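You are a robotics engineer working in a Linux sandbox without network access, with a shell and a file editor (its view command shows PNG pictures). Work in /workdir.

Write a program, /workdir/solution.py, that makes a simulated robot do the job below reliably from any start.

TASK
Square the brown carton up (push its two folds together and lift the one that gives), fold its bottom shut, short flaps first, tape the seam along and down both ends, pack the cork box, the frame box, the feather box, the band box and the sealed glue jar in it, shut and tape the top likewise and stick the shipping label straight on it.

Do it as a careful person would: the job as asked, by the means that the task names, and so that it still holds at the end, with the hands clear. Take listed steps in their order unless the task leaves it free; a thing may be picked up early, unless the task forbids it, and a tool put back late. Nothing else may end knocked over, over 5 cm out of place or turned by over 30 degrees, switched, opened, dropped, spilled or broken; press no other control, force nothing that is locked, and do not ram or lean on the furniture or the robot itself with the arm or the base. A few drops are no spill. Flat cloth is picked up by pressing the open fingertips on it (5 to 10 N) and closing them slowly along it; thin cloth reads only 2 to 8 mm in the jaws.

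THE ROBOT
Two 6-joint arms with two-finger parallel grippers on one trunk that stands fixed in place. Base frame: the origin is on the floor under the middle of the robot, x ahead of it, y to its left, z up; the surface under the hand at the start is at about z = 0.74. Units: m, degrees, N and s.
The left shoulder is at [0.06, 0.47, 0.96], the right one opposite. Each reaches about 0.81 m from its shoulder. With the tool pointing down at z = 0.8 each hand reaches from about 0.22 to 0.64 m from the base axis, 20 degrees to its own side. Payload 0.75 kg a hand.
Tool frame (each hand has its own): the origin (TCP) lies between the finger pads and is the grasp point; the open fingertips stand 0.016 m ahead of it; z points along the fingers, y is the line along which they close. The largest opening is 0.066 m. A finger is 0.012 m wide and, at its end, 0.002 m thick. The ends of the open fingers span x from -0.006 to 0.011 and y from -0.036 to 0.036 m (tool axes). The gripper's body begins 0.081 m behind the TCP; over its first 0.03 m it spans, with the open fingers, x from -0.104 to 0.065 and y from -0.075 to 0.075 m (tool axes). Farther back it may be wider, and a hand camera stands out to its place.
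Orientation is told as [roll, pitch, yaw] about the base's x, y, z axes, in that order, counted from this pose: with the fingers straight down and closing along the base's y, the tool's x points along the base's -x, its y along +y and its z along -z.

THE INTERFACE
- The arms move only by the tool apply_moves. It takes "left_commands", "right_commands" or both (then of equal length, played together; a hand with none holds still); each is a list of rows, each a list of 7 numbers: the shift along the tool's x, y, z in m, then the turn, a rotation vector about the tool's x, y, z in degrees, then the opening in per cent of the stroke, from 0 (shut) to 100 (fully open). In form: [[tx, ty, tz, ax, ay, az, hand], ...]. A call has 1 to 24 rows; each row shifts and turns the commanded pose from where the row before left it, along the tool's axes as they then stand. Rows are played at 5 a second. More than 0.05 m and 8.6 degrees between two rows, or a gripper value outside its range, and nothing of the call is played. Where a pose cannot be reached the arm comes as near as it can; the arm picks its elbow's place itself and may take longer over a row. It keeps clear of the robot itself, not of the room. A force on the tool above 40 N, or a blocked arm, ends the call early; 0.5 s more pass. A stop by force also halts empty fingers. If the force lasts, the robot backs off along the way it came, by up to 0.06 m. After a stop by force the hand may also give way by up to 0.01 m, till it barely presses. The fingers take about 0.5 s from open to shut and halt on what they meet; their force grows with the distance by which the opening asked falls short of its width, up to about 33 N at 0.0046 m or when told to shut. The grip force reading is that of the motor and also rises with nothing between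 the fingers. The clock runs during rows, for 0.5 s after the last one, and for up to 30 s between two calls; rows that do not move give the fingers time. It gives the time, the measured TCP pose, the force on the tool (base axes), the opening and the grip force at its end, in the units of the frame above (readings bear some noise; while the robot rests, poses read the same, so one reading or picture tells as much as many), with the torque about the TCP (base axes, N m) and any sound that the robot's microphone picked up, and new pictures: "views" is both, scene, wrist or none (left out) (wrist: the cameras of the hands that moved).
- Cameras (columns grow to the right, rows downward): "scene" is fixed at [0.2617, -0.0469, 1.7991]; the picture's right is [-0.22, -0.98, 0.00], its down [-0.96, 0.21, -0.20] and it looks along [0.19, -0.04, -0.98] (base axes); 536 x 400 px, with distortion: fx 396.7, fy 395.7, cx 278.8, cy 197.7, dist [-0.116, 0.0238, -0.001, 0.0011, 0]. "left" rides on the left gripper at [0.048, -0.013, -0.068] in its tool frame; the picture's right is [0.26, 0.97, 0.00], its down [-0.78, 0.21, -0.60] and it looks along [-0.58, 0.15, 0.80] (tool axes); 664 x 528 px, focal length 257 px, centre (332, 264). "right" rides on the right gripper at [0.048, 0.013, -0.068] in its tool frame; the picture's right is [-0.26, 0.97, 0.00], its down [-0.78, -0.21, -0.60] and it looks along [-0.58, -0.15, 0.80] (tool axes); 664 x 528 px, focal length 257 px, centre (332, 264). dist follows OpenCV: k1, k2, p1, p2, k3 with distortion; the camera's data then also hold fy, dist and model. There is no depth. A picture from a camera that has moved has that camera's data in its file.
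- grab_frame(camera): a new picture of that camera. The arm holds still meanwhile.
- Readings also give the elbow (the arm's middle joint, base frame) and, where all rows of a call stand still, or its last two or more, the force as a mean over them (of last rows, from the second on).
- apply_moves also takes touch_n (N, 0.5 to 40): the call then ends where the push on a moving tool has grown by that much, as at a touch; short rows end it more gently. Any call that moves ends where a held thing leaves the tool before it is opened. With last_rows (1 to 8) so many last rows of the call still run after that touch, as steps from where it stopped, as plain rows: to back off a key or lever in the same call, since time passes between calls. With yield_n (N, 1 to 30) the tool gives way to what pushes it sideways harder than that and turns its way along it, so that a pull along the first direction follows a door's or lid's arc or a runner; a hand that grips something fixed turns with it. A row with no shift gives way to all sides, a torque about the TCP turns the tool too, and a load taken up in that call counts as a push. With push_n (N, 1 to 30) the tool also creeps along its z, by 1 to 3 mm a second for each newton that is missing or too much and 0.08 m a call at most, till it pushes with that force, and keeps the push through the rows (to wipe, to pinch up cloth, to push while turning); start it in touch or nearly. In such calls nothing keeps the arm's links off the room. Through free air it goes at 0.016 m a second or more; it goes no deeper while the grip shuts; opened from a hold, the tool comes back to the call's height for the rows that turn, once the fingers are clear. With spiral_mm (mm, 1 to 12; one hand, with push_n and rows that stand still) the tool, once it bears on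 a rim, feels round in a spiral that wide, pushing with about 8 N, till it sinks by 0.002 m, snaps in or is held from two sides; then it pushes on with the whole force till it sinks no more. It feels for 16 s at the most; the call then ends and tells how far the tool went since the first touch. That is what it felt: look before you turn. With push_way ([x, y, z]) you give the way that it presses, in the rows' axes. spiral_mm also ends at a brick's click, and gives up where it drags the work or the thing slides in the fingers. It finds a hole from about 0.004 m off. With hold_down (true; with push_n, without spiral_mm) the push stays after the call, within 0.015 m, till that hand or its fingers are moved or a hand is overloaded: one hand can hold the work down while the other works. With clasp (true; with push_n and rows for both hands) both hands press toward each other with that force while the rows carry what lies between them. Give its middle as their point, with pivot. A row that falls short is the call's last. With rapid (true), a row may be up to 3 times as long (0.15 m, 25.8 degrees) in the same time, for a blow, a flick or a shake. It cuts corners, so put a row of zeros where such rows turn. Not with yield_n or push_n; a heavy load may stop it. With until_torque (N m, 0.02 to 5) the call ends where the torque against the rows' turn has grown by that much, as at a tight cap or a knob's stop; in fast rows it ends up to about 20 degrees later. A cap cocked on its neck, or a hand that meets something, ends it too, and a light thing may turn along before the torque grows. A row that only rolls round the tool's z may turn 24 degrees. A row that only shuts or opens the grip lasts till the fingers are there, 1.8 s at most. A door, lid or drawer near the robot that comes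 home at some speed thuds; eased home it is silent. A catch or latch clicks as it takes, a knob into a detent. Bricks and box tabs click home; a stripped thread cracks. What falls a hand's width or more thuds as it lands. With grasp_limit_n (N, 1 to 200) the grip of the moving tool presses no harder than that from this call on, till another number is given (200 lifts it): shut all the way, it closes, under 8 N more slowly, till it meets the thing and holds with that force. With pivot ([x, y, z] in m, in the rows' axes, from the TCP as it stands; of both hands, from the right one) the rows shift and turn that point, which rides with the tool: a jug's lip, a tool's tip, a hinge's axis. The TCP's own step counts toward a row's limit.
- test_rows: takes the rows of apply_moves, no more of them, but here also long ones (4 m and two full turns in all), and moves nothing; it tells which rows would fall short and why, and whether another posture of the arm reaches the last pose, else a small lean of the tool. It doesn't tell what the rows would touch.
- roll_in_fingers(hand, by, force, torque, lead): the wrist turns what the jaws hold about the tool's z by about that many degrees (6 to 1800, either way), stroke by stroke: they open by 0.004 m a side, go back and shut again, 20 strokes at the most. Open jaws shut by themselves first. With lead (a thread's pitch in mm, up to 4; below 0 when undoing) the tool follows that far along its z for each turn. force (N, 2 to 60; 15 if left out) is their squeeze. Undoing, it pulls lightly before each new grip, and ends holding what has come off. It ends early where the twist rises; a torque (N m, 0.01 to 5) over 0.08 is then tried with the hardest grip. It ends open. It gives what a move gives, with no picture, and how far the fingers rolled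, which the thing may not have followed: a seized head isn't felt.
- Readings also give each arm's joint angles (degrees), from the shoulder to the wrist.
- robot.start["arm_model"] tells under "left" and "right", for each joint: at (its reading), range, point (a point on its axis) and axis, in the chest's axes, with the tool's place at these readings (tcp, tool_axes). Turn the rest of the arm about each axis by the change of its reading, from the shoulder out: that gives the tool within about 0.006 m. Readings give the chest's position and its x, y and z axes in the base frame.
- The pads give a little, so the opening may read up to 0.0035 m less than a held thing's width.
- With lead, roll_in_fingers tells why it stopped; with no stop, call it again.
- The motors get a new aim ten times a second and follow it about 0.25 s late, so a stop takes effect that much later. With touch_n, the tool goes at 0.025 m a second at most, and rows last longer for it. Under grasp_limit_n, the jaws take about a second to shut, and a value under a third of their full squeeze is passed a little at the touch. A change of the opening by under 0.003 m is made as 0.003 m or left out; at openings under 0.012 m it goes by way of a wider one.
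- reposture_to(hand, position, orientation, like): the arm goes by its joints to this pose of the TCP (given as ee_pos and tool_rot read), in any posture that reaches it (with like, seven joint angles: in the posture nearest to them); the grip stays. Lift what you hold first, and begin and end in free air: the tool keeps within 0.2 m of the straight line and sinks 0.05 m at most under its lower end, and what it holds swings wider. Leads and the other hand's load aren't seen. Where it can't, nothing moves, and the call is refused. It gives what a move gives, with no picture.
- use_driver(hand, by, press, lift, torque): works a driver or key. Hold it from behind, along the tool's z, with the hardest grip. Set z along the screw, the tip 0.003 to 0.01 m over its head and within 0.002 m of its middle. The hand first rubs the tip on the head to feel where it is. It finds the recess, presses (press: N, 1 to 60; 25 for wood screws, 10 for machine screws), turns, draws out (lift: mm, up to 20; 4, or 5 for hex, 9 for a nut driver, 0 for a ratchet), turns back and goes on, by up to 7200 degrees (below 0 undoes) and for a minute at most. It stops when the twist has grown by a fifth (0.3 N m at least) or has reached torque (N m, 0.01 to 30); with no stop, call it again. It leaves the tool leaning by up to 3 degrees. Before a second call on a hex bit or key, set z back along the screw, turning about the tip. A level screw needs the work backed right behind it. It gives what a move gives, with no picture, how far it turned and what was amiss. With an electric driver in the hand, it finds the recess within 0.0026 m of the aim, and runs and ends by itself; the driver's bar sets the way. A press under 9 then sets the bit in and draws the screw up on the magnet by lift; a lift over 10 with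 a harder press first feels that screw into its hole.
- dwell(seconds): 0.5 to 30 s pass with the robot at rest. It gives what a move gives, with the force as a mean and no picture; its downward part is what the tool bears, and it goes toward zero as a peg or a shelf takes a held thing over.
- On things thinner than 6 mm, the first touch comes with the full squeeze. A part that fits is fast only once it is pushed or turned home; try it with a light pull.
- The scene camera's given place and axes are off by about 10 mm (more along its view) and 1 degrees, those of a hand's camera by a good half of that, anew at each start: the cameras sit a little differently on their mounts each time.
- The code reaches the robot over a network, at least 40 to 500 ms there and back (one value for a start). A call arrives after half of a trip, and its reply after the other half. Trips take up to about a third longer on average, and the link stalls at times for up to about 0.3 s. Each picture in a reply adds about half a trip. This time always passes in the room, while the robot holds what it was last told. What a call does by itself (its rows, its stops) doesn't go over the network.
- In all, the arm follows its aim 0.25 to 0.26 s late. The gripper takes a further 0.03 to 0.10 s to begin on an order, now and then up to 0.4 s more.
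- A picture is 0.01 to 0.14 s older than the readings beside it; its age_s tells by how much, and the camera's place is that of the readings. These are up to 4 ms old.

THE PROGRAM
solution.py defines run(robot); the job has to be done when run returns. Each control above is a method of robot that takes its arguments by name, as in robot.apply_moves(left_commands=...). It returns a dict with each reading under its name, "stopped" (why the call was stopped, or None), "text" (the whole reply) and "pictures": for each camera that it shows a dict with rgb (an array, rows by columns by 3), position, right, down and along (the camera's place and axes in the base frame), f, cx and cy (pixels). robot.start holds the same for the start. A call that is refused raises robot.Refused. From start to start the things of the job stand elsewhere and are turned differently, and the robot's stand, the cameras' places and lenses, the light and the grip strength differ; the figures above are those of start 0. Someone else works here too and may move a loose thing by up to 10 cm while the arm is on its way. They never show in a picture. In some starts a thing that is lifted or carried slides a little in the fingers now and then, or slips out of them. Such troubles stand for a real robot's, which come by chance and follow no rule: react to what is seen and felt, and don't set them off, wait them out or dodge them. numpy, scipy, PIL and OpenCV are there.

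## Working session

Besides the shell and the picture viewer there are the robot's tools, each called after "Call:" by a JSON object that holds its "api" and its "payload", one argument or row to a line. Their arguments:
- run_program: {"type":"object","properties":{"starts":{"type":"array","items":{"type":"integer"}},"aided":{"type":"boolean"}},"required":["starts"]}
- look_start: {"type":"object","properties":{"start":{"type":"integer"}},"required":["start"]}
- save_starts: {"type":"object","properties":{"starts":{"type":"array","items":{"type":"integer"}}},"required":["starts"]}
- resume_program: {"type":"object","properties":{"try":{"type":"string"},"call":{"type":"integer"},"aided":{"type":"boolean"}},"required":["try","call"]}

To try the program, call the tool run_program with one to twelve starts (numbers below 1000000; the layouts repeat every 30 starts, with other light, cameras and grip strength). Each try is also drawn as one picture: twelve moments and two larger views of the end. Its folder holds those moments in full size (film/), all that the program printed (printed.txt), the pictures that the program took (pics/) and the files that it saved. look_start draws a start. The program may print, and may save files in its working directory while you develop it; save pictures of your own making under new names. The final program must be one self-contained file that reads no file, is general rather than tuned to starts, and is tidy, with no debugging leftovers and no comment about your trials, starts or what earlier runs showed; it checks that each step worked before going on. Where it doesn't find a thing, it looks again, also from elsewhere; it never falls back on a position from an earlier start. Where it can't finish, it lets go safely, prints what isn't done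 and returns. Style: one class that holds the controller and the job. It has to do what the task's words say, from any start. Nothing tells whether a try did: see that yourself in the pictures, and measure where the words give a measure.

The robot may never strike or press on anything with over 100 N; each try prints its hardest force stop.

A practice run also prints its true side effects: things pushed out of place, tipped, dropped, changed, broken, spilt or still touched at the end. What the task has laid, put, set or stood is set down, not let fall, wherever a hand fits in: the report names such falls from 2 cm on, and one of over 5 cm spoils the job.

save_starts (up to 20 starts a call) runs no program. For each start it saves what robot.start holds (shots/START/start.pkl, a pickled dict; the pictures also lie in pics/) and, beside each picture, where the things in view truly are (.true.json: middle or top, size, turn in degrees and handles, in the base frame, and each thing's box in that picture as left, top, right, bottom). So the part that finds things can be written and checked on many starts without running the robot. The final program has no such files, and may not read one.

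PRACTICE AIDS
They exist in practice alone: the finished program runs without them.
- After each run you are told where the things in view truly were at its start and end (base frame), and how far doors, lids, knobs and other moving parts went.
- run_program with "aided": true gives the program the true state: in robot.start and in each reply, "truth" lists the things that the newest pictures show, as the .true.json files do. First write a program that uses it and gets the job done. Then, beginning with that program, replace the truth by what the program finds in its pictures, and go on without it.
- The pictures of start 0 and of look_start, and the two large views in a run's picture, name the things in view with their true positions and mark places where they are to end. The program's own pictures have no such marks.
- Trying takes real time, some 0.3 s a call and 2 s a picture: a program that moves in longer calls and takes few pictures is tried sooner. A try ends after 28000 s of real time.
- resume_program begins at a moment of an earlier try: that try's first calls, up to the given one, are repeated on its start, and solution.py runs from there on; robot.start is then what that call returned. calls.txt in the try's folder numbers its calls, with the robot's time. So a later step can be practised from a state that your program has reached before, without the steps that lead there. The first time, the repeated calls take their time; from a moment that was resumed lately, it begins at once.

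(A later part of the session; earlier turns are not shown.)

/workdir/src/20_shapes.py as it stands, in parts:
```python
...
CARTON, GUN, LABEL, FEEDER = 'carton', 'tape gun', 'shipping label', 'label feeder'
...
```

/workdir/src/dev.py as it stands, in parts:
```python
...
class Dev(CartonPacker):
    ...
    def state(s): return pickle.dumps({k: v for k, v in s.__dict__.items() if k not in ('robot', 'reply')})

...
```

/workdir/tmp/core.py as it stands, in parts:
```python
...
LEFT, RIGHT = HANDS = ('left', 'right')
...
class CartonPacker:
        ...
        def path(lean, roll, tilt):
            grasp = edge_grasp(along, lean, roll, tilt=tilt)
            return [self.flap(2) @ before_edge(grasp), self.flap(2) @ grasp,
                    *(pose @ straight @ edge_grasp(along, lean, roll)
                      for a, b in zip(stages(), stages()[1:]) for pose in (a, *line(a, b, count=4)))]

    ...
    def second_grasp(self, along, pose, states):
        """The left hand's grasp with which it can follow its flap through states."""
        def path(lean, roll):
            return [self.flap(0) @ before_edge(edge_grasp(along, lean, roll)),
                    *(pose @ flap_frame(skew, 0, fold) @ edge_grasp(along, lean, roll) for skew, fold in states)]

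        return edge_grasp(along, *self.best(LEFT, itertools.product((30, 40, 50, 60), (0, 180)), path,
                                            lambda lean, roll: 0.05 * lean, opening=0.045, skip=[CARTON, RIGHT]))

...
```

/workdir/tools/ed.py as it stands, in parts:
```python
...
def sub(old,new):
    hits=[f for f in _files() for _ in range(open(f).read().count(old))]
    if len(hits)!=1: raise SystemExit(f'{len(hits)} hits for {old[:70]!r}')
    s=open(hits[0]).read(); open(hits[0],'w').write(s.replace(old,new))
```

```bash
cd /workdir; cat src/dev.py; for f in tools/mk.sh tools/build.sh tools/out.sh tools/dry.py tools/ed.py tools/film.py tools/h.py; do echo "#### $f"; cat $f; done
```

```text
import pickle, time, traceback, zlib
np.set_printoptions(precision=3, suppress=True, linewidth=200)
F = lambda v, k=1: ','.join('%.0f' % (x * k) for x in v)
TRUE = {CARTON: 'brown carton', GUN: 'red tape gun', JAR: 'sealed glue jar'}


class Spy:
    def __init__(s, robot):
        s.r, s.start, s.Refused, s.n, s.T, s.hist = robot, robot.start, robot.Refused, 0, {}, []

    def __getattr__(s, name):
        def call(**k):
            r = getattr(s.r, name)(**k); s.n += 1
            if r.get('truth'): s.T = {t['name']: t for t in r['truth']}
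            s.hist.append((s.n, {a: b for a, b in r.items() if a != 'pictures'}, dict(s.P.aim), [f.name for f in traceback.extract_stack()][-8:]))
            x = [l[:160] for l in r['text'].split('\n') if not l.startswith(('time_s', 'left_', 'right_', 'chest', 'left joints allow', 'right joints allow'))]
            if x and name != 'grab_frame': print('  NOTE', s.n, x)
            return r
        return call


class Dev(CartonPacker):
    sh = np.zeros(3); views = []; fits = []; marks = {}

    def true_carton(s):
        T = {k.replace('brown carton ', ''): t for k, t in s.robot.T.items() if 'brown carton' in k}
        a = [180 - t['now'] if k == 'back wall' else t['now'] for k, t in T.items() if 'wall' in k]
        if len(T) < 4 or not a: return None
        d, o = vec(cos(a[0]), 0, sin(a[0])), vec(sin(a[0]), 0, -cos(a[0])); A, P = [], []
        W = {'front': -.075 * d - .00175 * Z, 'back': .075 * d + .00175 * Z, 'left': -.105 * X - .00175 * o, 'right': .105 * X + .00175 * o}
        for k, t in T.items():
            w = k.split()
            if k == 'brown carton': A.append(W['front']); P.append(t['centre'])
            elif w[-1] == 'wall': A.append(W[w[0]]); P.append(t['centre'])
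            elif w[-1] == 'flap': A.append(W[w[0]] + Y * (.0505 if w[0] in ('front', 'back') else .047) * (1 if w[1] == 'top' else -1)); P.append(t['pivot'])
        A, P = np.array(A), np.array(P); R = Rotation.align_vectors(P - P.mean(0), A - A.mean(0))[0].as_matrix()
        return P.mean(0) - R @ A.mean(0) + s.sh, R, a[0], ' '.join(k[0] + k.split()[1][0] + '%.0f' % t['now'] for k, t in sorted(T.items(), key=lambda x: x[0].split()[1:2]) if 'flap' in k and abs(t['now']) > 2)

    def err(s, name):
        p = s.pose_of(name)
        if name == CARTON:
            t = s.true_carton()
            if not t: return '?'
            return f'at {F(t[0], 1e3)}/{bearing(t[1][:, 0]):.0f} nz{np.degrees(np.arcsin(t[1][2, 1])):.0f} err {F(p[:3, 3] - t[0], 1e3)}/{wrap(bearing(p[:3, 0]) - bearing(t[1][:, 0]), 180):.1f} sq {t[2]:.0f}({s.bends[0]:.0f}) {t[3]}'
        t = s.robot.T.get(TRUE.get(name, name))
        if not t: return '?'
        return f"err {F(apply(p, vec(-.1405, .0495, 0) * (name == GUN)) - t['centre'] - s.sh, 1e3)}/{wrap(bearing(p[:3, 0]) - t['yaw'], 90) * (name != JAR):.0f}" + f" tilt{t['tilt']}" * bool(t['tilt'])

    def trace(s, tag='', name=CARTON):
        if not isinstance(s.robot, Spy): return
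        if s.err(name) == '?' and 'truth' in s.robot.start: s.robot.grab_frame(camera='scene')
        print(' ', s.robot.n, tag, s.err(name), *[h[0] + ' e' + F(s.tool(h)[:3, 3] - s.goal(h)[:3, 3], 1e3) + ' F' + F(s.reply[h + '_ft_force']) for h in HANDS if abs(s.goal(h)[1, 3]) < .55])

    def look(s, *c):
        V = super().look(*c)
        for v in V: v['id'] = len(s.views); s.views.append({**v, 'n': s.robot.n, 'rgb': cv2.imencode('.png', v['rgb'])[1], 'truth': s.robot.T})
        return V

    def state(s): return pickle.dumps({k: v for k, v in s.__dict__.items() if k not in ('robot', 'reply')})

    def fit(s, name, views, *a, **k):
        r = super().fit(name, views, *a, **k); s.share = r[0]
        s.fits.append((s.robot.n, name, [v['id'] for v in views], a, k, r, s.state())); return r

    def see(s, name, *a, **k):
        n = len(s.fits); r = super().see(name, *a, **k)
        print(' ', s.robot.n, 'see', name[:5], 'sh%.2f x%d d%.0f' % (s.share, len(s.fits) - n, r * 1e3), s.err(name)); return r

    def survey(s):
        super().survey(); T = {k: t for v in s.views for k, t in v['truth'].items()}
        if T:
            s.sh = np.mean([s.place[n][:3, 3] - T[TRUE.get(n, n)]['centre'] for n in (*GOODS, LABEL)], 0); s.robot.T = T
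            print('  sh', F(s.sh, 1e3), 'edges', s.edges, *[n[:3] + ' ' + s.err(n) for n in s.place if n != FEEDER])


def run(robot):
    spy = Spy(robot); spy.P = P = Dev(spy); k0 = 0
    if globals().get('STATE'):
        k0, spy.n, st = pickle.loads(zlib.decompress(STATE)); P.__dict__.update(pickle.loads(st))
    try:
        for k, (what, step) in list(enumerate(P.steps()))[k0:]:
            P.marks[k] = (k, spy.n, P.state())
            if k >= globals().get('STOP', 99): break
            print('STEP', k, what, 'call', spy.n); P.attempt(step) if globals().get('RETRY') else step()
        else: print('ALL DONE')
    except Exception as e:
        print('ERR', spy.n, repr(e)[:200], [f'{f.name}:{f.lineno}' for f in traceback.extract_tb(e.__traceback__)][1:])
    pickle.dump(P.marks, open('marks.pkl', 'wb')); pickle.dump((P.views, P.fits, spy.hist), open('log.pkl', 'wb')); print(' ' * 2500)
#### tools/mk.sh
#!/bin/bash
# mk.sh [stop] [run step]   (env RETRY=1)
cd /workdir; tools/build.sh; cat tmp/core.py src/dev.py > solution.py; echo "STOP=${1:-99}; RETRY=${RETRY:-0}" >> solution.py
if [ -n "$2" ]; then python3 -c "
import pickle,zlib,sys
m=pickle.load(open('runs/$2/marks.pkl','rb'))[$3]; print('STATE=',repr(zlib.compress(pickle.dumps(m)))); print('resume at call',m[1],file=sys.stderr)" >> solution.py; fi
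python3 -m py_compile solution.py
#### tools/build.sh
#!/bin/bash
cd /workdir; cat src/[0-9]*.py > tmp/core.py
#### tools/out.sh
#!/bin/bash
# out.sh [grep pattern] [width] : printed.txt of the last run call
cd /workdir; n=$(ls runs | tail -1 | cut -d_ -f1); for d in runs/${N:-$n}_*; do echo "== $d"; sed 's/ *$//' $d/printed.txt | grep -E "${1:-.}" | cut -c1-${2:-200}; done
#### tools/dry.py
"""dry.py first_step last_step [layouts]: kinematic dry run with perfect perception"""
import os; os.environ['OMP_NUM_THREADS']=os.environ['OPENBLAS_NUM_THREADS']='1'
import sys,pickle,traceback,time,copy; sys.path.insert(0,'/workdir/tmp')
import core
from core import *
np.set_printoptions(precision=3,suppress=True,linewidth=200)
VERB=int(os.environ.get('V',0))
class Dry(CartonPacker):
    def __init__(s,k):
        class R: start={}; reposture_to=dwell=lambda *a,**k:{}
        s.aim={h:inverse(h,shift((0.3,0.6*SIDE[h],1.05))@pointing(0,90),1) for h in HANDS}
        super().__init__(R()); s.__dict__.update(pickle.load(open('/workdir/tmp/layouts.pkl','rb'))[k]); s.unknown=[]; s.out=[]; s.calls=s.pics=0; s.g={}
    def read_pose(s,h): return forward(h,s.aim[h])[0]
    def joints(s,h): return s.aim[h]
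    def gap(s,h): return s.g.get(h,.002) if s.opening[h]==0 else s.opening[h]
    def pick(s,h,n,g,w,*a,**k): s.g[h]=w; r=super().pick(h,n,g,w,*a,**k); del s.g[h]; s.out.append(h[0]+':'+n[:3]); return r
    def command(s,h,q,f): s.aim[h]=q; return np.eye(4)
    def send(s,rows,**k): s.sent={h:np.eye(4) for h in HANDS}; s.calls+=1+len(rows)//24
    def play(s,paths,*a,**k):
        st=[f for f in traceback.extract_stack() if f.name not in('play','go','go_by','touch','press','grip','trim','go_both')][-1]
        for h,p in paths.items():
            q=s.posture(h,np.array(p)); m=leeway(q).min()
            if m<3: s.note(f'LEE {st.name}:{st.lineno} {h[0]} {m:.0f} {q[leeway(q).argmin()].round()}')
            elif st.name!='travel':
                r=s.gauge(h,None,[n for n in (*GOODS,GUN,LABEL,FEEDER) if n!=FEEDER and distance(s.goal(h)[None,:3,3],s.place[n]@s.body(n)).min()<.075]+s.packed,True)(q[::-3]).min(0); r[-2]+=.004
                if h in s.held or st.name=='push_short_flap': r[-14:-1]+=1
                if r.min()<-.002: s.note(f'HIT {st.name}:{st.lineno} {h[0]} {r.min()*1e3:.0f} {r.argmin()-len(r)}')
        super().play(paths,*a,**k)
    def note(s,t):
        if not any(o.split()[:2]==t.split()[:2] for o in s.out): s.out.append(t)
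    def look(s,*c): s.pics+=len(c); return []
    def see(s,n,c='abc',*a,**k): s.pics+=len(c); return 0
    def fit(s,n,v,p,*a,**k): return 1,p,s.bends
    def review(s): s.pics+=1
    def check_grip(s,h): s.pics+=1
    def trace(s,*a): pass
    def best(s,h,o,*a,**k):
        o=list(o)
        if VERB>1 and traceback.extract_stack()[-2].name==os.environ.get('FN'):
            room=s.gauge(h,k.get('opening'),k.get('skip',()),True); R=[]
            for x in o:
                q=s.posture(h,np.array(a[0](*x)),k.get('bend',1)); l=leeway(q); g=room(np.nan_to_num(q)); i,j=np.unravel_index(g.argmin(),g.shape)
                R.append((-min(l.min(),1e3*g.min())+99*(np.abs(np.diff(q,axis=0,prepend=q[:1])).max()>150),f'{x} lee {l.min():.0f}@{l.argmin()} {q[l.argmin()].round()} room {g.min()*1e3:.0f}@{i} box {j},{j-g.shape[1]}'))
            for r in sorted(R)[:int(os.environ.get('TOP',4))]: print(h,r[1])
        r=super().best(h,o,*a,**k)
        if VERB: s.out.append(str(r).replace(" ",""))
        return r
def one(k):
    P=Dry(k); t=time.time(); f=f'/workdir/tmp/dry/{k}_%d.pkl'
    try:
        if A>1: P.__dict__.update(pickle.load(open(f%A,'rb')))
        for i,(w,step) in list(enumerate(P.steps()))[A:B+1]:
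            step(); pickle.dump({a:b for a,b in P.__dict__.items() if a not in('robot','out')},open(f%(i+1),'wb'))
    except Exception as e: P.out.append(f'ERR {e!r} '+' '.join(f'{f.name}:{f.lineno}' for f in traceback.extract_tb(e.__traceback__)[1:]))
    c=P.place[CARTON]; return f'{k} {time.time()-t:.0f}s c{P.calls} p{P.pics} ({c[0,3]:.2f},{c[1,3]:.2f},{bearing(c[:3,0]):.0f}) '+' '.join(P.out)
if __name__=='__main__':
    import multiprocessing as mp; os.makedirs('/workdir/tmp/dry',exist_ok=True); A,B=map(int,sys.argv[1:3])
    for l in mp.Pool(2).imap(one,list(map(int,sys.argv[3:])) or range(30)): print(l[:int(os.environ.get('W',260))])
#### tools/ed.py
"""rep(file, name, text): replace a def (method or function) by name;  sub(file, old, new)"""
import re,glob
def _files(): return sorted(glob.glob('/workdir/src/[0-9]*.py'))+['/workdir/src/dev.py']*bool(glob.glob('/workdir/src/dev.py'))
def rep(name,text):
    for f in _files():
        s=open(f).read(); m=re.search(r'^( *)def %s\(.*\n(?:(?:\1 .*)?\n)*'%name,s,re.M)
        if m:
            tail=len(m[0])-len(m[0].rstrip('\n'))
            open(f,'w').write(s[:m.start()]+(text.strip('\n')+'\n'*tail if text else '')+s[m.end():]); return
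    raise SystemExit('no def '+name)
def sub(old,new):
    hits=[f for f in _files() for _ in range(open(f).read().count(old))]
    if len(hits)!=1: raise SystemExit(f'{len(hits)} hits for {old[:70]!r}')
    s=open(hits[0]).read(); open(hits[0],'w').write(s.replace(old,new))
#### tools/film.py
"""film.py run [indices]: cropped film frames"""
import sys,glob,cv2,numpy as np
F=sorted(glob.glob(f'/workdir/runs/{sys.argv[1]}/film/*')); I=[int(a) for a in sys.argv[2:]] or range(len(F)); k=1.5 if len(I)<5 else 1
ims=[cv2.resize(cv2.imread(F[i])[70:340,150:490],None,fx=k*1.1,fy=k*1.1,interpolation=cv2.INTER_CUBIC) for i in I]; c=min(4,len(ims)); ims+=[0*ims[0]]*(-len(ims)%c)
cv2.imwrite('/workdir/tmp/a.png',np.vstack([np.hstack(ims[i:i+c]) for i in range(0,len(ims),c)]))
#### tools/h.py
"""h.py run first last [hands]: readings"""
import sys; sys.path.insert(0,'/workdir/tools')
from vis import *
L=Log(sys.argv[1]); P,_=L.packer(10**6); F=lambda v,k=1:','.join('%.0f'%(x*k) for x in v)
for n,r,aim,st in L.H:
    if int(sys.argv[2])<=n<=int(sys.argv[3]) and 'left_ee_pos' in r:
        P.reply=r; P.aim=aim
        print(n,'t%.0f'%r['time_s'],'/'.join([s for s in st if s not in('call','send','play','<listcomp>')][-2:]),*[f"| {h[0]} {F(P.goal(h)[:3,3],1e3)} e {F(P.tool(h)[:3,3]-P.goal(h)[:3,3],1e3)} F {F(r[h+'_ft_force'])} g{P.gap(h)*1e3:.1f}" for h in HANDS if h[0] in (sys.argv[4] if len(sys.argv)>4 else 'lr')])
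```

```bash
cd /workdir; for f in exp/e44* exp/e45* exp/e49* exp/e50*; do echo "#### $f"; cat $f; done
```

```text
#### exp/e44.py
def main(b):
    b.verbose=False
    C,u,n,w=level(b); H=(L,R_); m=np.cross(Z,u); S={L:1,R_:-1}
    def at(h,C,Q,gap=0): return tip(C+Q@(S[h]*(0.1085+gap)*u+0.038*m+0.025*Z),Q@frame(-S[h]*u,S[h]*unit(Z*.3-m)*k))
    k=1
    if at(L,C,np.eye(3))[1][2,0]>0: k=-1
    I=np.eye(3)
    def sq(F): b.force[L]=-F*u; b.force[R_]=F*u; b.play({h:[b.cmd[h]]*5 for h in H})
    both(b,*[(b.cmd[h][0]+S[h]*.012*u,b.cmd[h][1]) for h in H]); b.grip={L:80,R_:80}; b.by(L,.03*u+.2*Z); b.jgo(L,b.cmd[L][0],frame(down(-u,30),b.cmd[L][1][:,1])); b.jgo(L,b.cmd[L][0],at(L,C,I)[1],flip=True); b.go(L,*at(L,C,I,.02)); both(b,*[at(h,C,I,.012) for h in H]); both(b,*[at(h,C,I) for h in H],v=.003); sq(18); clook(b)
    C=V(.42,-.13,C[2]); Q=rot(Z,-22); b.force={h:Q@b.force[h] for h in H}; both(b,*[at(h,C,Q) for h in H],v=.006,w=2); u=Q@u; m=Q@m; w=Q@w; ax=np.cross(m,Z); P=[]
    for a in np.r_[0,0,0,np.arange(0,91,3),90,90,90]:
        Q=rot(ax,a); low=max(-(Q@(x*m+z*Z))[2] for x in (-.0785,.0785) for z in (-.126,.0523)); P.append((V(C[0],C[1],.742+low+min(.015,.005*len(P),.005*(36-len(P))))+V(.04,0,0)*a/90,Q))
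    for i in range(0,len(P),10): b.play({h:[at(h,c,Q) for c,Q in P[i:i+10]] for h in H},views='scene'); cshow(b)
    sq(0); both(b,*[at(h,*P[-1],.02) for h in H],v=.006); both(b,*[(b.cmd[h][0]+.13*Z,b.cmd[h][1]) for h in H]); clook(b)
    b.jgo(L,V(0.3,0.25,1.05),rpy(0,0,-60)); b.jgo(R_,V(0.33,-0.35,1.08),rpy(0,0,30))
    C,u,n,w=carton(b)
    if DRY: C,Q=P[-1]; n=Q@n; w=Q@w
    M=np.column_stack([u,n,w]); G=C+0.0767*Z+0.11*n; R=frame(rot(Z,0)@-n,-Z)
    b.jgo(R_,G-0.04*R[:,2]+0.1*Z,R,g=50); b.go(R_,G-0.04*R[:,2]); b.go(R_,G,v=0.01); b.hold(R_,0,2); clook(b)
    at=lambda C1,M1:(C1+M1@M.T@(G-C),M1@M.T@R)
    b.go(R_,*at(C+0.02*Z,M),v=0.01); cshow(b)
    b.go(R_,*at(V(0.42,-0.15,0.87),np.column_stack([u,Z,np.cross(u,Z)])),v=0.01,w=4); cshow(b)
    M1=np.column_stack([hd(140),Z,np.cross(hd(140),Z)])
    b.go(R_,*at(V(0.38,-0.15,0.85),M1),v=0.01,w=4); clook(b)
    b.go(R_,*at(V(0.38,-0.15,0.794),M1),v=0.01,w=4); cshow(b)
    b.hold(R_,60,2); b.by(R_,0.08*Z); clook(b)
#### exp/e45.py
def main(b):
    b.verbose=False
    b.jgo(L,V(0.3,0.25,1.05),rpy(0,0,-60)); b.jgo(R_,V(0.33,-0.35,1.08),rpy(0,0,30))
    C,u,n,w=carton(b)
    M=np.column_stack([u,n,w]); G=C+0.0767*Z+0.11*n; R=frame(rot(Z,0)@-n,-Z)
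    b.jgo(R_,G-0.04*R[:,2]+0.1*Z,R,g=50); b.go(R_,G-0.04*R[:,2]); b.go(R_,G,v=0.01); b.hold(R_,0,2); clook(b)
    at=lambda C1,M1:(C1+M1@M.T@(G-C),M1@M.T@R)
    b.go(R_,*at(C+0.06*Z,M),v=0.01); cshow(b)
    b.go(R_,*at(V(0.42,-0.15,0.89),np.column_stack([u,Z,np.cross(u,Z)])),v=0.01,w=4); cshow(b)
    M1=np.column_stack([hd(95),Z,np.cross(hd(95),Z)])
    b.go(R_,*at(V(0.38,-0.13,0.85),M1),v=0.01,w=4); clook(b)
    b.go(R_,*at(V(0.38,-0.13,0.794),M1),v=0.01,w=4); cshow(b)
    b.hold(R_,60,2); b.by(R_,0.08*Z); clook(b)
#### exp/e49.py
def main(b):
    b.verbose=False
    C,u,n,w=level(b); t=b.T['shipping label']; print(t); c=V(*t['centre']); d=hd(t['yaw']+90); s=np.cross(Z,d)
    def sh(tag): t=b.T['shipping label']; print(b.n,tag,t['centre'],t['yaw'],t.get('tilt'),t['size'],'tcp',b.pose(L)[0],'g',b.last['left_grip_width'],b.F(L),'OLD'*(t['t']!=b.last['time_s']))
    b.jgo(R_,*view_pose(R_,V(.52,-.06,.98),c,b.q(R_),zmin=.94,pix=(0,-.55)),flip=None)
    k,f=pick(b,L,{k:[tip(c-.045*d+z*Z,frame(down(d,25),k*Z)) for z in (0,.1)] for k in (1,-1)}); R=frame(down(d,25),k*Z)
    b.jgo(L,*tip(c-.075*d+.1*Z,R),g=50,flip=f); b.go(L,*tip(c-.075*d,R)); trim(b,L); look(b); b.go(L,*tip(c-.045*d,R),v=.005); sh('in'); b.hold(L,0,3); look(b); sh('shut')
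    b.by(L,.01*Z-.03*d,v=.005); sh('pull'); b.by(L,.03*Z-.07*d,v=.008); look(b); sh('out'); b.by(L,.2*Z); look(b); sh('up')
#### exp/e50.py
def main(b):
    b.verbose=False
    C,u,n,w=level(b); m=np.cross(Z,u); T=C+.0523*Z-0.028*m
    def sh(tag):
        t=b.T['shipping label']; d=V(*t['centre'])-T
        print(b.n,tag,'u,m,z',(V(d@u,d@m,d[2])*1e3).round(),t['yaw'],t.get('tilt'),t.get('foot_top_z'),'g',b.last['left_grip_width'],b.F(L),b.F(R_),'OLD'*(t['t']!=b.last['time_s']))
    k=np.sign(b.cmd[L][1][2,1]); R=frame(down(-u,25),k*Z)
    b.by(R_,V(0,-.1,.1)); b.jgo(R_,*view_pose(R_,T-.12*u+.12*m+.12*Z,T,b.q(R_),zmin=.96,pix=(0,-.55)),flip=None)
    b.go(L,*tip(T+.022*u+.1*Z,R)); trim(b,L); look(b); sh('over')
    for s,z in ((.022,.064),(.033,.045),(.041,.025),(.044,.012)):
        b.go(L,*tip(T+s*u+z*Z,R),v=.005); look(b); sh(z)
    Rr=frame(down(u,75),m)
    k,f=pick(b,R_,{k:[tip(T+z*Z,frame(down(u,75),k*m)) for z in (0,.05)] for k in (1,-1)}); Rr=frame(down(u,75),k*m)
    b.jgo(R_,*tip(T-.03*u+.05*Z,Rr),g=60,flip=f); b.go(R_,*tip(T-.03*u,Rr),v=.005); press(b,R_,-12*Z); look(b); sh('pressed')
    b.hold(L,15,2); b.by(L,.03*u,v=.005); look(b); sh('out'); b.by(L,.1*u+.05*Z); look(b); sh('away')
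    press(b,R_,0*Z); b.by(R_,.03*Z); look(b); sh('lifted'); b.go(R_,*tip(T+.04*u+.03*Z,Rr)); b.go(R_,*tip(T+.04*u,Rr),v=.005); press(b,R_,-12*Z); press(b,R_,0*Z); b.by(R_,.08*Z); look(b); sh('end'); cshow(b)
```

View /workdir/start0/pics/000_scene.png

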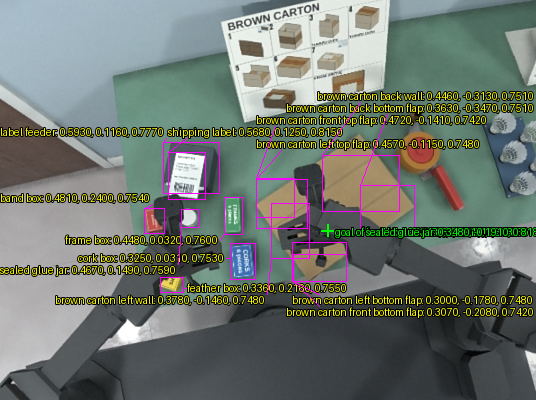

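```bash
cd /workdir; cat > tmp/e.py <<'E'
import sys; sys.path.insert(0,'tools')
from ed import *
sub("        else: print('ALL DONE')","        else: P.marks[k + 1] = (k + 1, spy.n, P.state()); print('ALL DONE', spy.n)")
sub("lambda lean, roll: 0.05 * lean, opening=0.045, skip=[CARTON, RIGHT]))","lambda lean, roll: 0.05 * lean, opening=0.045, skip=[CARTON]))")
E
python3 tmp/e.py; tools/build.sh; time V=1 W=230 python3 tools/dry.py 2 4
```

```text
0 6s c182 p73 (0.39,-0.13,143) (-10,0,22) (60,0) (0,55) (0,45) (0,45) (-15,45) (-10,180) (10,0) (-1,) (1,) r:tap (125,45)
1 5s c202 p80 (0.39,-0.13,143) (0,0,22) (40,0) (0,55) (0,45) (0,45) (-15,45) (-10,180) (10,0) (-1,) (1,) r:tap (125,45)
2 5s c200 p80 (0.39,-0.13,143) (0,0,22) (40,0) (0,55) (0,45) (0,45) (-15,45) (-10,180) (10,0) (-1,) (1,) r:tap (125,45)
3 6s c198 p80 (0.39,-0.13,143) (-10,0,16) (60,0) (0,55) (0,45) (0,45) (-15,45) (-10,180) (10,0) (-1,) (1,) r:tap (125,45)
4 5s c179 p73 (0.39,-0.13,143) (-20,0,16) (60,180) (0,55) (0,45) (0,45) (-15,45) (-10,180) (10,0) (-1,) (1,) r:tap (125,45)
5 6s c167 p66 (0.39,-0.13,143) (-20,0,16) (60,180) (0,55) (0,45) (0,45) (-15,45) (-10,180) (10,0) (-1,) (1,) r:tap (125,45)
6 7s c213 p87 (0.39,-0.13,143) (0,0,22) (40,0) (0,55) (0,45) (0,45) (-15,45) (-10,180) (10,0) (-1,) (1,) r:tap (125,45)
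7 5s c165 p66 (0.39,-0.13,143) (-20,0,16) (60,180) (0,55) (0,45) (0,45) (-15,45) (-10,180) (10,0) (-1,) (1,) r:tap (125,45)
8 6s c183 p73 (0.39,-0.13,143) (0,0,22) (40,0) (0,55) (0,45) (0,45) (-15,45) (-10,180) (10,0) (-1,) (1,) r:tap (125,45)
9 7s c181 p73 (0.39,-0.13,143) (-20,0,16) (60,180) (0,55) (0,45) (0,45) (-15,45) (-10,180) (10,0) (-1,) (1,) r:tap (125,45)
10 6s c179 p73 (0.39,-0.13,143) (-10,0,22) (60,0) (0,55) (0,45) (0,45) (-15,45) (-10,180) (10,0) (-1,) (1,) r:tap (125,45)
11 4s c165 p66 (0.39,-0.13,143) (-20,0,16) (60,180) (0,55) (0,45) (0,45) (-15,45) (-10,180) (10,0) (-1,) (1,) r:tap (125,45)
12 7s c195 p80 (0.39,-0.13,143) (-10,0,22) (60,0) (0,55) (0,45) (0,45) (-15,45) (-10,180) (10,0) (-1,) (1,) r:tap (125,45)
13 5s c166 p66 (0.39,-0.13,143) (-10,0,22) (60,0) (0,55) (0,45) (0,45) (-15,45) (-10,180) (10,0) (-1,) (1,) r:tap (125,45)
14 5s c169 p66 (0.39,-0.13,143) (-10,0,22) (60,0) (0,55) (0,45) (0,45) (-15,45) (-10,180) (10,0) (-1,) (1,) r:tap (125,45)
15 5s c196 p80 (0.39,-0.13,143) (-10,0,16) (60,0) (0,55) (0,45) (0,45) (-15,45) (-10,180) (10,0) (-1,) (1,) r:tap (125,45)
16 5s c181 p73 (0.39,-0.13,143) (-10,0,22) (60,0) (0,55) (0,45) (0,45) (-15,45) (-10,180) (10,0) (-1,) (1,) r:tap (125,45)
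17 4s c166 p66 (0.39,-0.13,143) (-20,0,16) (60,180) (0,55) (0,45) (0,45) (-15,45) (-10,180) (10,0) (-1,) (1,) r:tap (125,45)
18 7s c165 p66 (0.39,-0.13,143) (-10,0,22) (60,0) (0,55) (0,45) (0,45) (-15,45) (-10,180) (10,0) (-1,) (1,) r:tap (125,45)
19 6s c154 p61 (0.39,-0.13,143) (-20,0,22) (60,180) (0,55) (0,45) (0,45) (-15,45) (-10,180) (10,0) (-1,) (1,) r:tap (125,45)
20 5s c163 p66 (0.39,-0.13,143) (-10,0,22) (60,0) (0,55) (0,45) (0,45) (-15,45) (-10,180) (10,0) (-1,) (1,) r:tap (125,45)
21 8s c181 p73 (0.39,-0.13,143) (0,0,22) (40,0) (0,55) (0,45) (0,45) (-15,45) (-10,180) (10,0) (-1,) (1,) r:tap (125,45)
22 6s c181 p73 (0.39,-0.13,143) (0,0,22) (40,0) (0,55) (0,45) (0,45) (-15,45) (-10,180) (10,0) (-1,) (1,) r:tap (125,45)
23 5s c197 p80 (0.39,-0.13,143) (0,0,22) (40,0) (0,55) (0,45) (0,45) (-15,45) (-10,180) (10,0) (-1,) (1,) r:tap (125,45)
24 7s c183 p73 (0.39,-0.13,143) (-10,0,16) (60,0) (0,55) (0,45) (0,45) (-15,45) (-10,180) (10,0) (-1,) (1,) r:tap (125,45)
25 6s c164 p66 (0.39,-0.13,143) (-10,0,22) (60,0) (0,55) (0,45) (0,45) (-15,45) (-10,180) (10,0) (-1,) (1,) r:tap (125,45)
26 5s c181 p73 (0.39,-0.13,143) (-10,0,16) (60,0) (0,55) (0,45) (0,45) (-15,45) (-10,180) (10,0) (-1,) (1,) r:tap (125,45)
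27 5s c196 p80 (0.39,-0.13,143) (0,0,22) (40,0) (0,55) (0,45) (0,45) (-15,45) (-10,180) (10,0) (-1,) (1,) r:tap (125,45)
28 5s c165 p66 (0.39,-0.13,143) (-10,0,22) (60,0) (0,55) (0,45) (0,45) (-15,45) (-10,180) (10,0) (-1,) (1,) HIT pick:1031 r -7 -31 HIT pick:1032 r -7 -31 HIT pick:1035 r -7 -31 HIT pick:1036 r -7 -31 HIT pick:1037 r -7 -31 HIT pic
29 5s c193 p80 (0.39,-0.13,143) (-10,0,22) (60,0) (0,55) (0,45) (0,45) (-15,45) (-10,180) (10,0) (-1,) (1,) r:tap (125,45)
real	1m26.754s
user	2m11.710s
sys	0m15.495s
```

```bash
cd /workdir; tools/mk.sh
```

```text
(no output)
```

Call:
{"api": "run_program", "payload": {
  "starts": [0,28,1],
  "aided": true
}}

```text
start 0: the program ran to its end; ended at 305 s after 127 calls; force stops 1, the hardest at 40 N; side effects: order carton front bottom is still touched; picture: runs/076_start0/film.png
truly, at the start (base frame, m): brown carton middle [0.39, -0.174, 0.742], turned -68.0 degrees; cork box middle [0.325, 0.031, 0.753], turned 174.0 degrees; brown carton inside top [0.348, -0.191, 0.818], turned -68.0 degrees; frame box middle [0.448, 0.032, 0.76], turned 171.0 degrees; feather box middle [0.336, 0.216, 0.755], turned 150.0 degrees; band box middle [0.481, 0.24, 0.754], turned 179.0 degrees; sealed glue jar middle [0.467, 0.149, 0.759], turned -27.0 degrees; shipping label middle [0.568, 0.125, 0.815], turned -110.0 degrees; brown carton left bottom flap middle [0.3, -0.178, 0.748], turned to 0.0 degrees (shut 90.0, open 0.0); brown carton left wall middle [0.378, -0.146, 0.748], turned to 2.0 degrees (shut 90.0, open 0.0); brown carton front bottom flap middle [0.307, -0.208, 0.742], turned to 0.0 degrees (shut 90.0, open 0.0); brown carton left top flap middle [0.457, -0.115, 0.748], turned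 to 0.0 degrees (shut 90.0, open 0.0); brown carton front top flap middle [0.472, -0.141, 0.742], turned to 0.0 degrees (shut 90.0, open 0.0); brown carton back bottom flap middle [0.363, -0.347, 0.751], turned to 0.0 degrees (shut 90.0, open 0.0); brown carton back wall middle [0.446, -0.313, 0.751], turned to 178.0 degrees (shut 90.0, open 0.0); label feeder middle [0.593, 0.116, 0.777], turned -110.0 degrees
truly, at the end (base frame, m): brown carton middle [0.485, -0.13, 0.742], turned -92.0 degrees; cork box middle [0.325, 0.124, 0.753], turned 151.0 degrees; brown carton inside top [0.441, -0.129, 0.819], turned -92.0 degrees; frame box middle [0.448, 0.032, 0.76], turned 171.0 degrees; feather box middle [0.336, 0.216, 0.755], turned 150.0 degrees; band box middle [0.481, 0.24, 0.754], turned 179.0 degrees; sealed glue jar middle [0.467, 0.149, 0.759], turned -27.0 degrees; shipping label middle [0.568, 0.125, 0.815], turned -110.0 degrees; brown carton front bottom flap middle [0.396, -0.127, 0.742], turned to -0.1 degrees (shut 90.0, open 0.0); brown carton left bottom flap middle [0.401, -0.095, 0.762], turned to 0.9 degrees (shut 90.0, open 0.0); brown carton back bottom flap middle [0.392, -0.273, 0.779], turned to 0.7 degrees (shut 90.0, open 0.0); brown carton right bottom flap middle [0.395, -0.306, 0.759], turned to 0.2 degrees (shut 90.0, open 0.0); brown carton left wall middle [0.486, -0.098, 0.762], turned to 12.9 degrees (shut 90.0, open 0.0); brown carton back wall middle [0.481, -0.276, 0.779], turned to 167.1 degrees (shut 90.0, open 0.0); brown carton right wall middle [0.48, -0.309, 0.759], turned to 12.9 degrees (shut 90.0, open 0.0); brown carton right top flap middle [0.565, -0.311, 0.758], turned to -0.0 degrees (shut 90.0, open 0.0)
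truly, parts that move: brown carton left bottom flap turns from 90 (shut) to 0 (open) degrees: 0 at the start, -0.1 to 0.9 on the way, 0.9 at the end; brown carton left wall turns from 90 (shut) to 0 (open) degrees: 2 at the start, 2 to 41.3 on the way, 12.9 at the end; brown carton front bottom flap turns from 90 (shut) to 0 (open) degrees: 0 at the start, -0.1 to 1.6 on the way, -0.1 at the end; brown carton left top flap turns from 90 (shut) to 0 (open) degrees: 0 at the start, 0 to 0 on the way, 0 at the end; brown carton front top flap turns from 90 (shut) to 0 (open) degrees: 0 at the start, 0 to 0 on the way, 0 at the end; brown carton back bottom flap turns from 90 (shut) to 0 (open) degrees: 0 at the start, -2.3 to 0.7 on the way, 0.7 at the end; brown carton back wall turns from 90 (shut) to 0 (open) degrees: 178 at the start, 138.7 to 178 on the way, 167.1 at the end; brown carton back top flap turns from 90 (shut) to 0 (open) degrees: 0 at the start, 0 to 0 on the way, 0 at the end

start 28: the program ran to its end; ended at 291 s after 104 calls; force stops 1, the hardest at 54 N; side effects: order carton front bottom is still touched; order carton left bottom is still touched; picture: runs/076_start28/film.png
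truly, at the start (base frame, m): brown carton middle [0.358, -0.115, 0.742], turned -76.0 degrees; cork box middle [0.48, 0.233, 0.753], turned 31.0 degrees; brown carton inside top [0.315, -0.126, 0.819], turned -76.0 degrees; frame box middle [0.376, 0.088, 0.76], turned -139.0 degrees; feather box middle [0.348, 0.324, 0.755], turned 172.0 degrees; band box middle [0.291, 0.222, 0.754], turned -73.0 degrees; sealed glue jar middle [0.584, 0.3, 0.759], turned -39.0 degrees; shipping label middle [0.481, 0.095, 0.815], turned -89.0 degrees; brown carton left wall middle [0.351, -0.086, 0.748], turned to 2.0 degrees (shut 90.0, open 0.0); brown carton left bottom flap middle [0.268, -0.107, 0.748], turned to 0.0 degrees (shut 90.0, open 0.0); brown carton front bottom flap middle [0.272, -0.137, 0.742], turned to -0.0 degrees (shut 90.0, open 0.0); brown carton left top flap middle [0.433, -0.064, 0.748], turned to 0.0 degrees (shut 90.0, open 0.0); brown carton front top flap middle [0.444, -0.093, 0.742], turned to -0.0 degrees (shut 90.0, open 0.0); brown carton back wall middle [0.396, -0.26, 0.751], turned to 178.0 degrees (shut 90.0, open 0.0); brown carton back bottom flap middle [0.31, -0.282, 0.751], turned to 0.0 degrees (shut 90.0, open 0.0); brown carton back top flap middle [0.482, -0.238, 0.751], turned to 0.0 degrees (shut 90.0, open 0.0)
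truly, at the end (base frame, m): cork box middle [0.48, 0.233, 0.753], turned 31.0 degrees; brown carton inside top [0.416, -0.107, 0.819], turned -101.0 degrees; frame box middle [0.376, 0.088, 0.76], turned -139.0 degrees; feather box middle [0.348, 0.324, 0.755], turned 172.0 degrees; band box middle [0.291, 0.222, 0.754], turned -73.0 degrees; sealed glue jar middle [0.584, 0.3, 0.759], turned -39.0 degrees; shipping label middle [0.481, 0.095, 0.815], turned -89.0 degrees; brown carton front bottom flap middle [0.372, -0.098, 0.742], turned to -0.0 degrees (shut 90.0, open 0.0); brown carton left bottom flap middle [0.382, -0.07, 0.748], turned to 0.1 degrees (shut 90.0, open 0.0); brown carton right bottom flap middle [0.342, -0.276, 0.744], turned to -0.0 degrees (shut 90.0, open 0.0); brown carton back bottom flap middle [0.344, -0.246, 0.751], turned to 0.0 degrees (shut 90.0, open 0.0); brown carton right wall middle [0.425, -0.292, 0.744], turned to 2.0 degrees (shut 90.0, open 0.0); brown carton left wall middle [0.465, -0.086, 0.748], turned to 2.0 degrees (shut 90.0, open 0.0); brown carton back wall middle [0.431, -0.262, 0.751], turned to 178.0 degrees (shut 90.0, open 0.0); red tape gun middle [0.403, -0.508, 0.769], turned 18.0 degrees; brown carton right top flap middle [0.509, -0.308, 0.744], turned to -0.0 degrees (shut 90.0, open 0.0)
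truly, parts that move: brown carton left wall turns from 90 (shut) to 0 (open) degrees: 2 at the start, 2 to 2 on the way, 2 at the end; brown carton left bottom flap turns from 90 (shut) to 0 (open) degrees: 0 at the start, 0 to 0.2 on the way, 0.1 at the end; brown carton front bottom flap turns from 90 (shut) to 0 (open) degrees: -0 at the start, -0 to -0 on the way, -0 at the end; brown carton left top flap turns from 90 (shut) to 0 (open) degrees: 0 at the start, 0 to 0 on the way, 0 at the end; brown carton front top flap turns from 90 (shut) to 0 (open) degrees: -0 at the start, -0 to -0 on the way, 0 at the end; brown carton back wall turns from 90 (shut) to 0 (open) degrees: 178 at the start, 178 to 178 on the way, 178 at the end; brown carton back bottom flap turns from 90 (shut) to 0 (open) degrees: 0 at the start, 0 to 0 on the way, 0 at the end; brown carton back top flap turns from 90 (shut) to 0 (open) degrees: 0 at the start, 0 to 0 on the way, 0 at the end

start 1: the program ran to its end; ended at 265 s after 111 calls; force stops 1, the hardest at 40 N; side effects: order carton left is still touched; picture: runs/076_start1/film.png
truly, at the start (base frame, m): brown carton middle [0.366, -0.122, 0.742], turned -66.0 degrees; cork box middle [0.325, 0.057, 0.753], turned 11.0 degrees; brown carton inside top [0.326, -0.14, 0.819], turned -66.0 degrees; frame box middle [0.497, -0.009, 0.76], turned -84.0 degrees; feather box middle [0.337, 0.171, 0.755], turned -24.0 degrees; band box middle [0.548, 0.165, 0.754], turned 45.0 degrees; sealed glue jar middle [0.578, 0.259, 0.759], turned 69.0 degrees; shipping label middle [0.594, -0.06, 0.815], turned -71.0 degrees; brown carton back wall middle [0.427, -0.259, 0.751], turned to 178.0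 degrees (shut 90.0, open 0.0); brown carton left wall middle [0.354, -0.094, 0.748], turned to 2.0 degrees (shut 90.0, open 0.0); brown carton back bottom flap middle [0.346, -0.295, 0.751], turned to 0.0 degrees (shut 90.0, open 0.0); brown carton front bottom flap middle [0.285, -0.158, 0.742], turned to -0.0 degrees (shut 90.0, open 0.0); brown carton left bottom flap middle [0.277, -0.129, 0.748], turned to 0.0 degrees (shut 90.0, open 0.0); brown carton back top flap middle [0.508, -0.223, 0.751], turned to 0.0 degrees (shut 90.0, open 0.0); brown carton front top flap middle [0.448, -0.086, 0.742], turned to -0.0 degrees (shut 90.0, open 0.0); brown carton left top flap middle [0.432, -0.06, 0.748], turned to 0.0 degrees (shut 90.0, open 0.0)
truly, at the end (base frame, m): brown carton middle [0.429, -0.116, 0.742], turned -89.0 degrees; cork box middle [0.426, 0.122, 0.753], turned 60.0 degrees; brown carton inside top [0.384, -0.117, 0.818], turned -89.0 degrees; frame box middle [0.404, 0.242, 0.76], turned 1.0 degrees; feather box middle [0.337, 0.171, 0.755], turned -24.0 degrees; band box middle [0.548, 0.165, 0.754], turned 45.0 degrees; sealed glue jar middle [0.578, 0.259, 0.759], turned 69.0 degrees; shipping label middle [0.596, -0.059, 0.815], turned -72.0 degrees; brown carton back wall middle [0.43, -0.266, 0.751], turned to 178.0 degrees (shut 90.0, open 0.0); brown carton left wall middle [0.429, -0.086, 0.748], turned to 2.0 degrees (shut 90.0, open 0.0); brown carton front top flap middle [0.518, -0.115, 0.742], turned to 0.1 degrees (shut 90.0, open 0.0); brown carton front bottom flap middle [0.34, -0.117, 0.742], turned to 0.0 degrees (shut 90.0, open 0.0); brown carton back top flap middle [0.519, -0.265, 0.751], turned to 0.0 degrees (shut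 90.0, open 0.0); brown carton back bottom flap middle [0.341, -0.267, 0.751], turned to 0.0 degrees (shut 90.0, open 0.0); brown carton left top flap middle [0.514, -0.085, 0.748], turned to 0.0 degrees (shut 90.0, open 0.0); brown carton left bottom flap middle [0.344, -0.087, 0.748], turned to 0.0 degrees (shut 90.0, open 0.0)
truly, parts that move: brown carton back wall turns from 90 (shut) to 0 (open) degrees: 178 at the start, 178 to 178 on the way, 178 at the end; brown carton left wall turns from 90 (shut) to 0 (open) degrees: 2 at the start, 2 to 2 on the way, 2 at the end; brown carton back bottom flap turns from 90 (shut) to 0 (open) degrees: 0 at the start, 0 to 0 on the way, 0 at the end; brown carton front bottom flap turns from 90 (shut) to 0 (open) degrees: -0 at the start, -0 to -0 on the way, 0 at the end; brown carton left bottom flap turns from 90 (shut) to 0 (open) degrees: 0 at the start, 0 to 0 on the way, 0 at the end; brown carton back top flap turns from 90 (shut) to 0 (open) degrees: 0 at the start, 0 to 0 on the way, 0 at the end; brown carton front top flap turns from 90 (shut) to 0 (open) degrees: -0 at the start, -0 to 0.1 on the way, 0.1 at the end; brown carton left top flap turns from 90 (shut) to 0 (open) degrees: 0 at the start, 0 to 0 on the way, 0 at the end
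```

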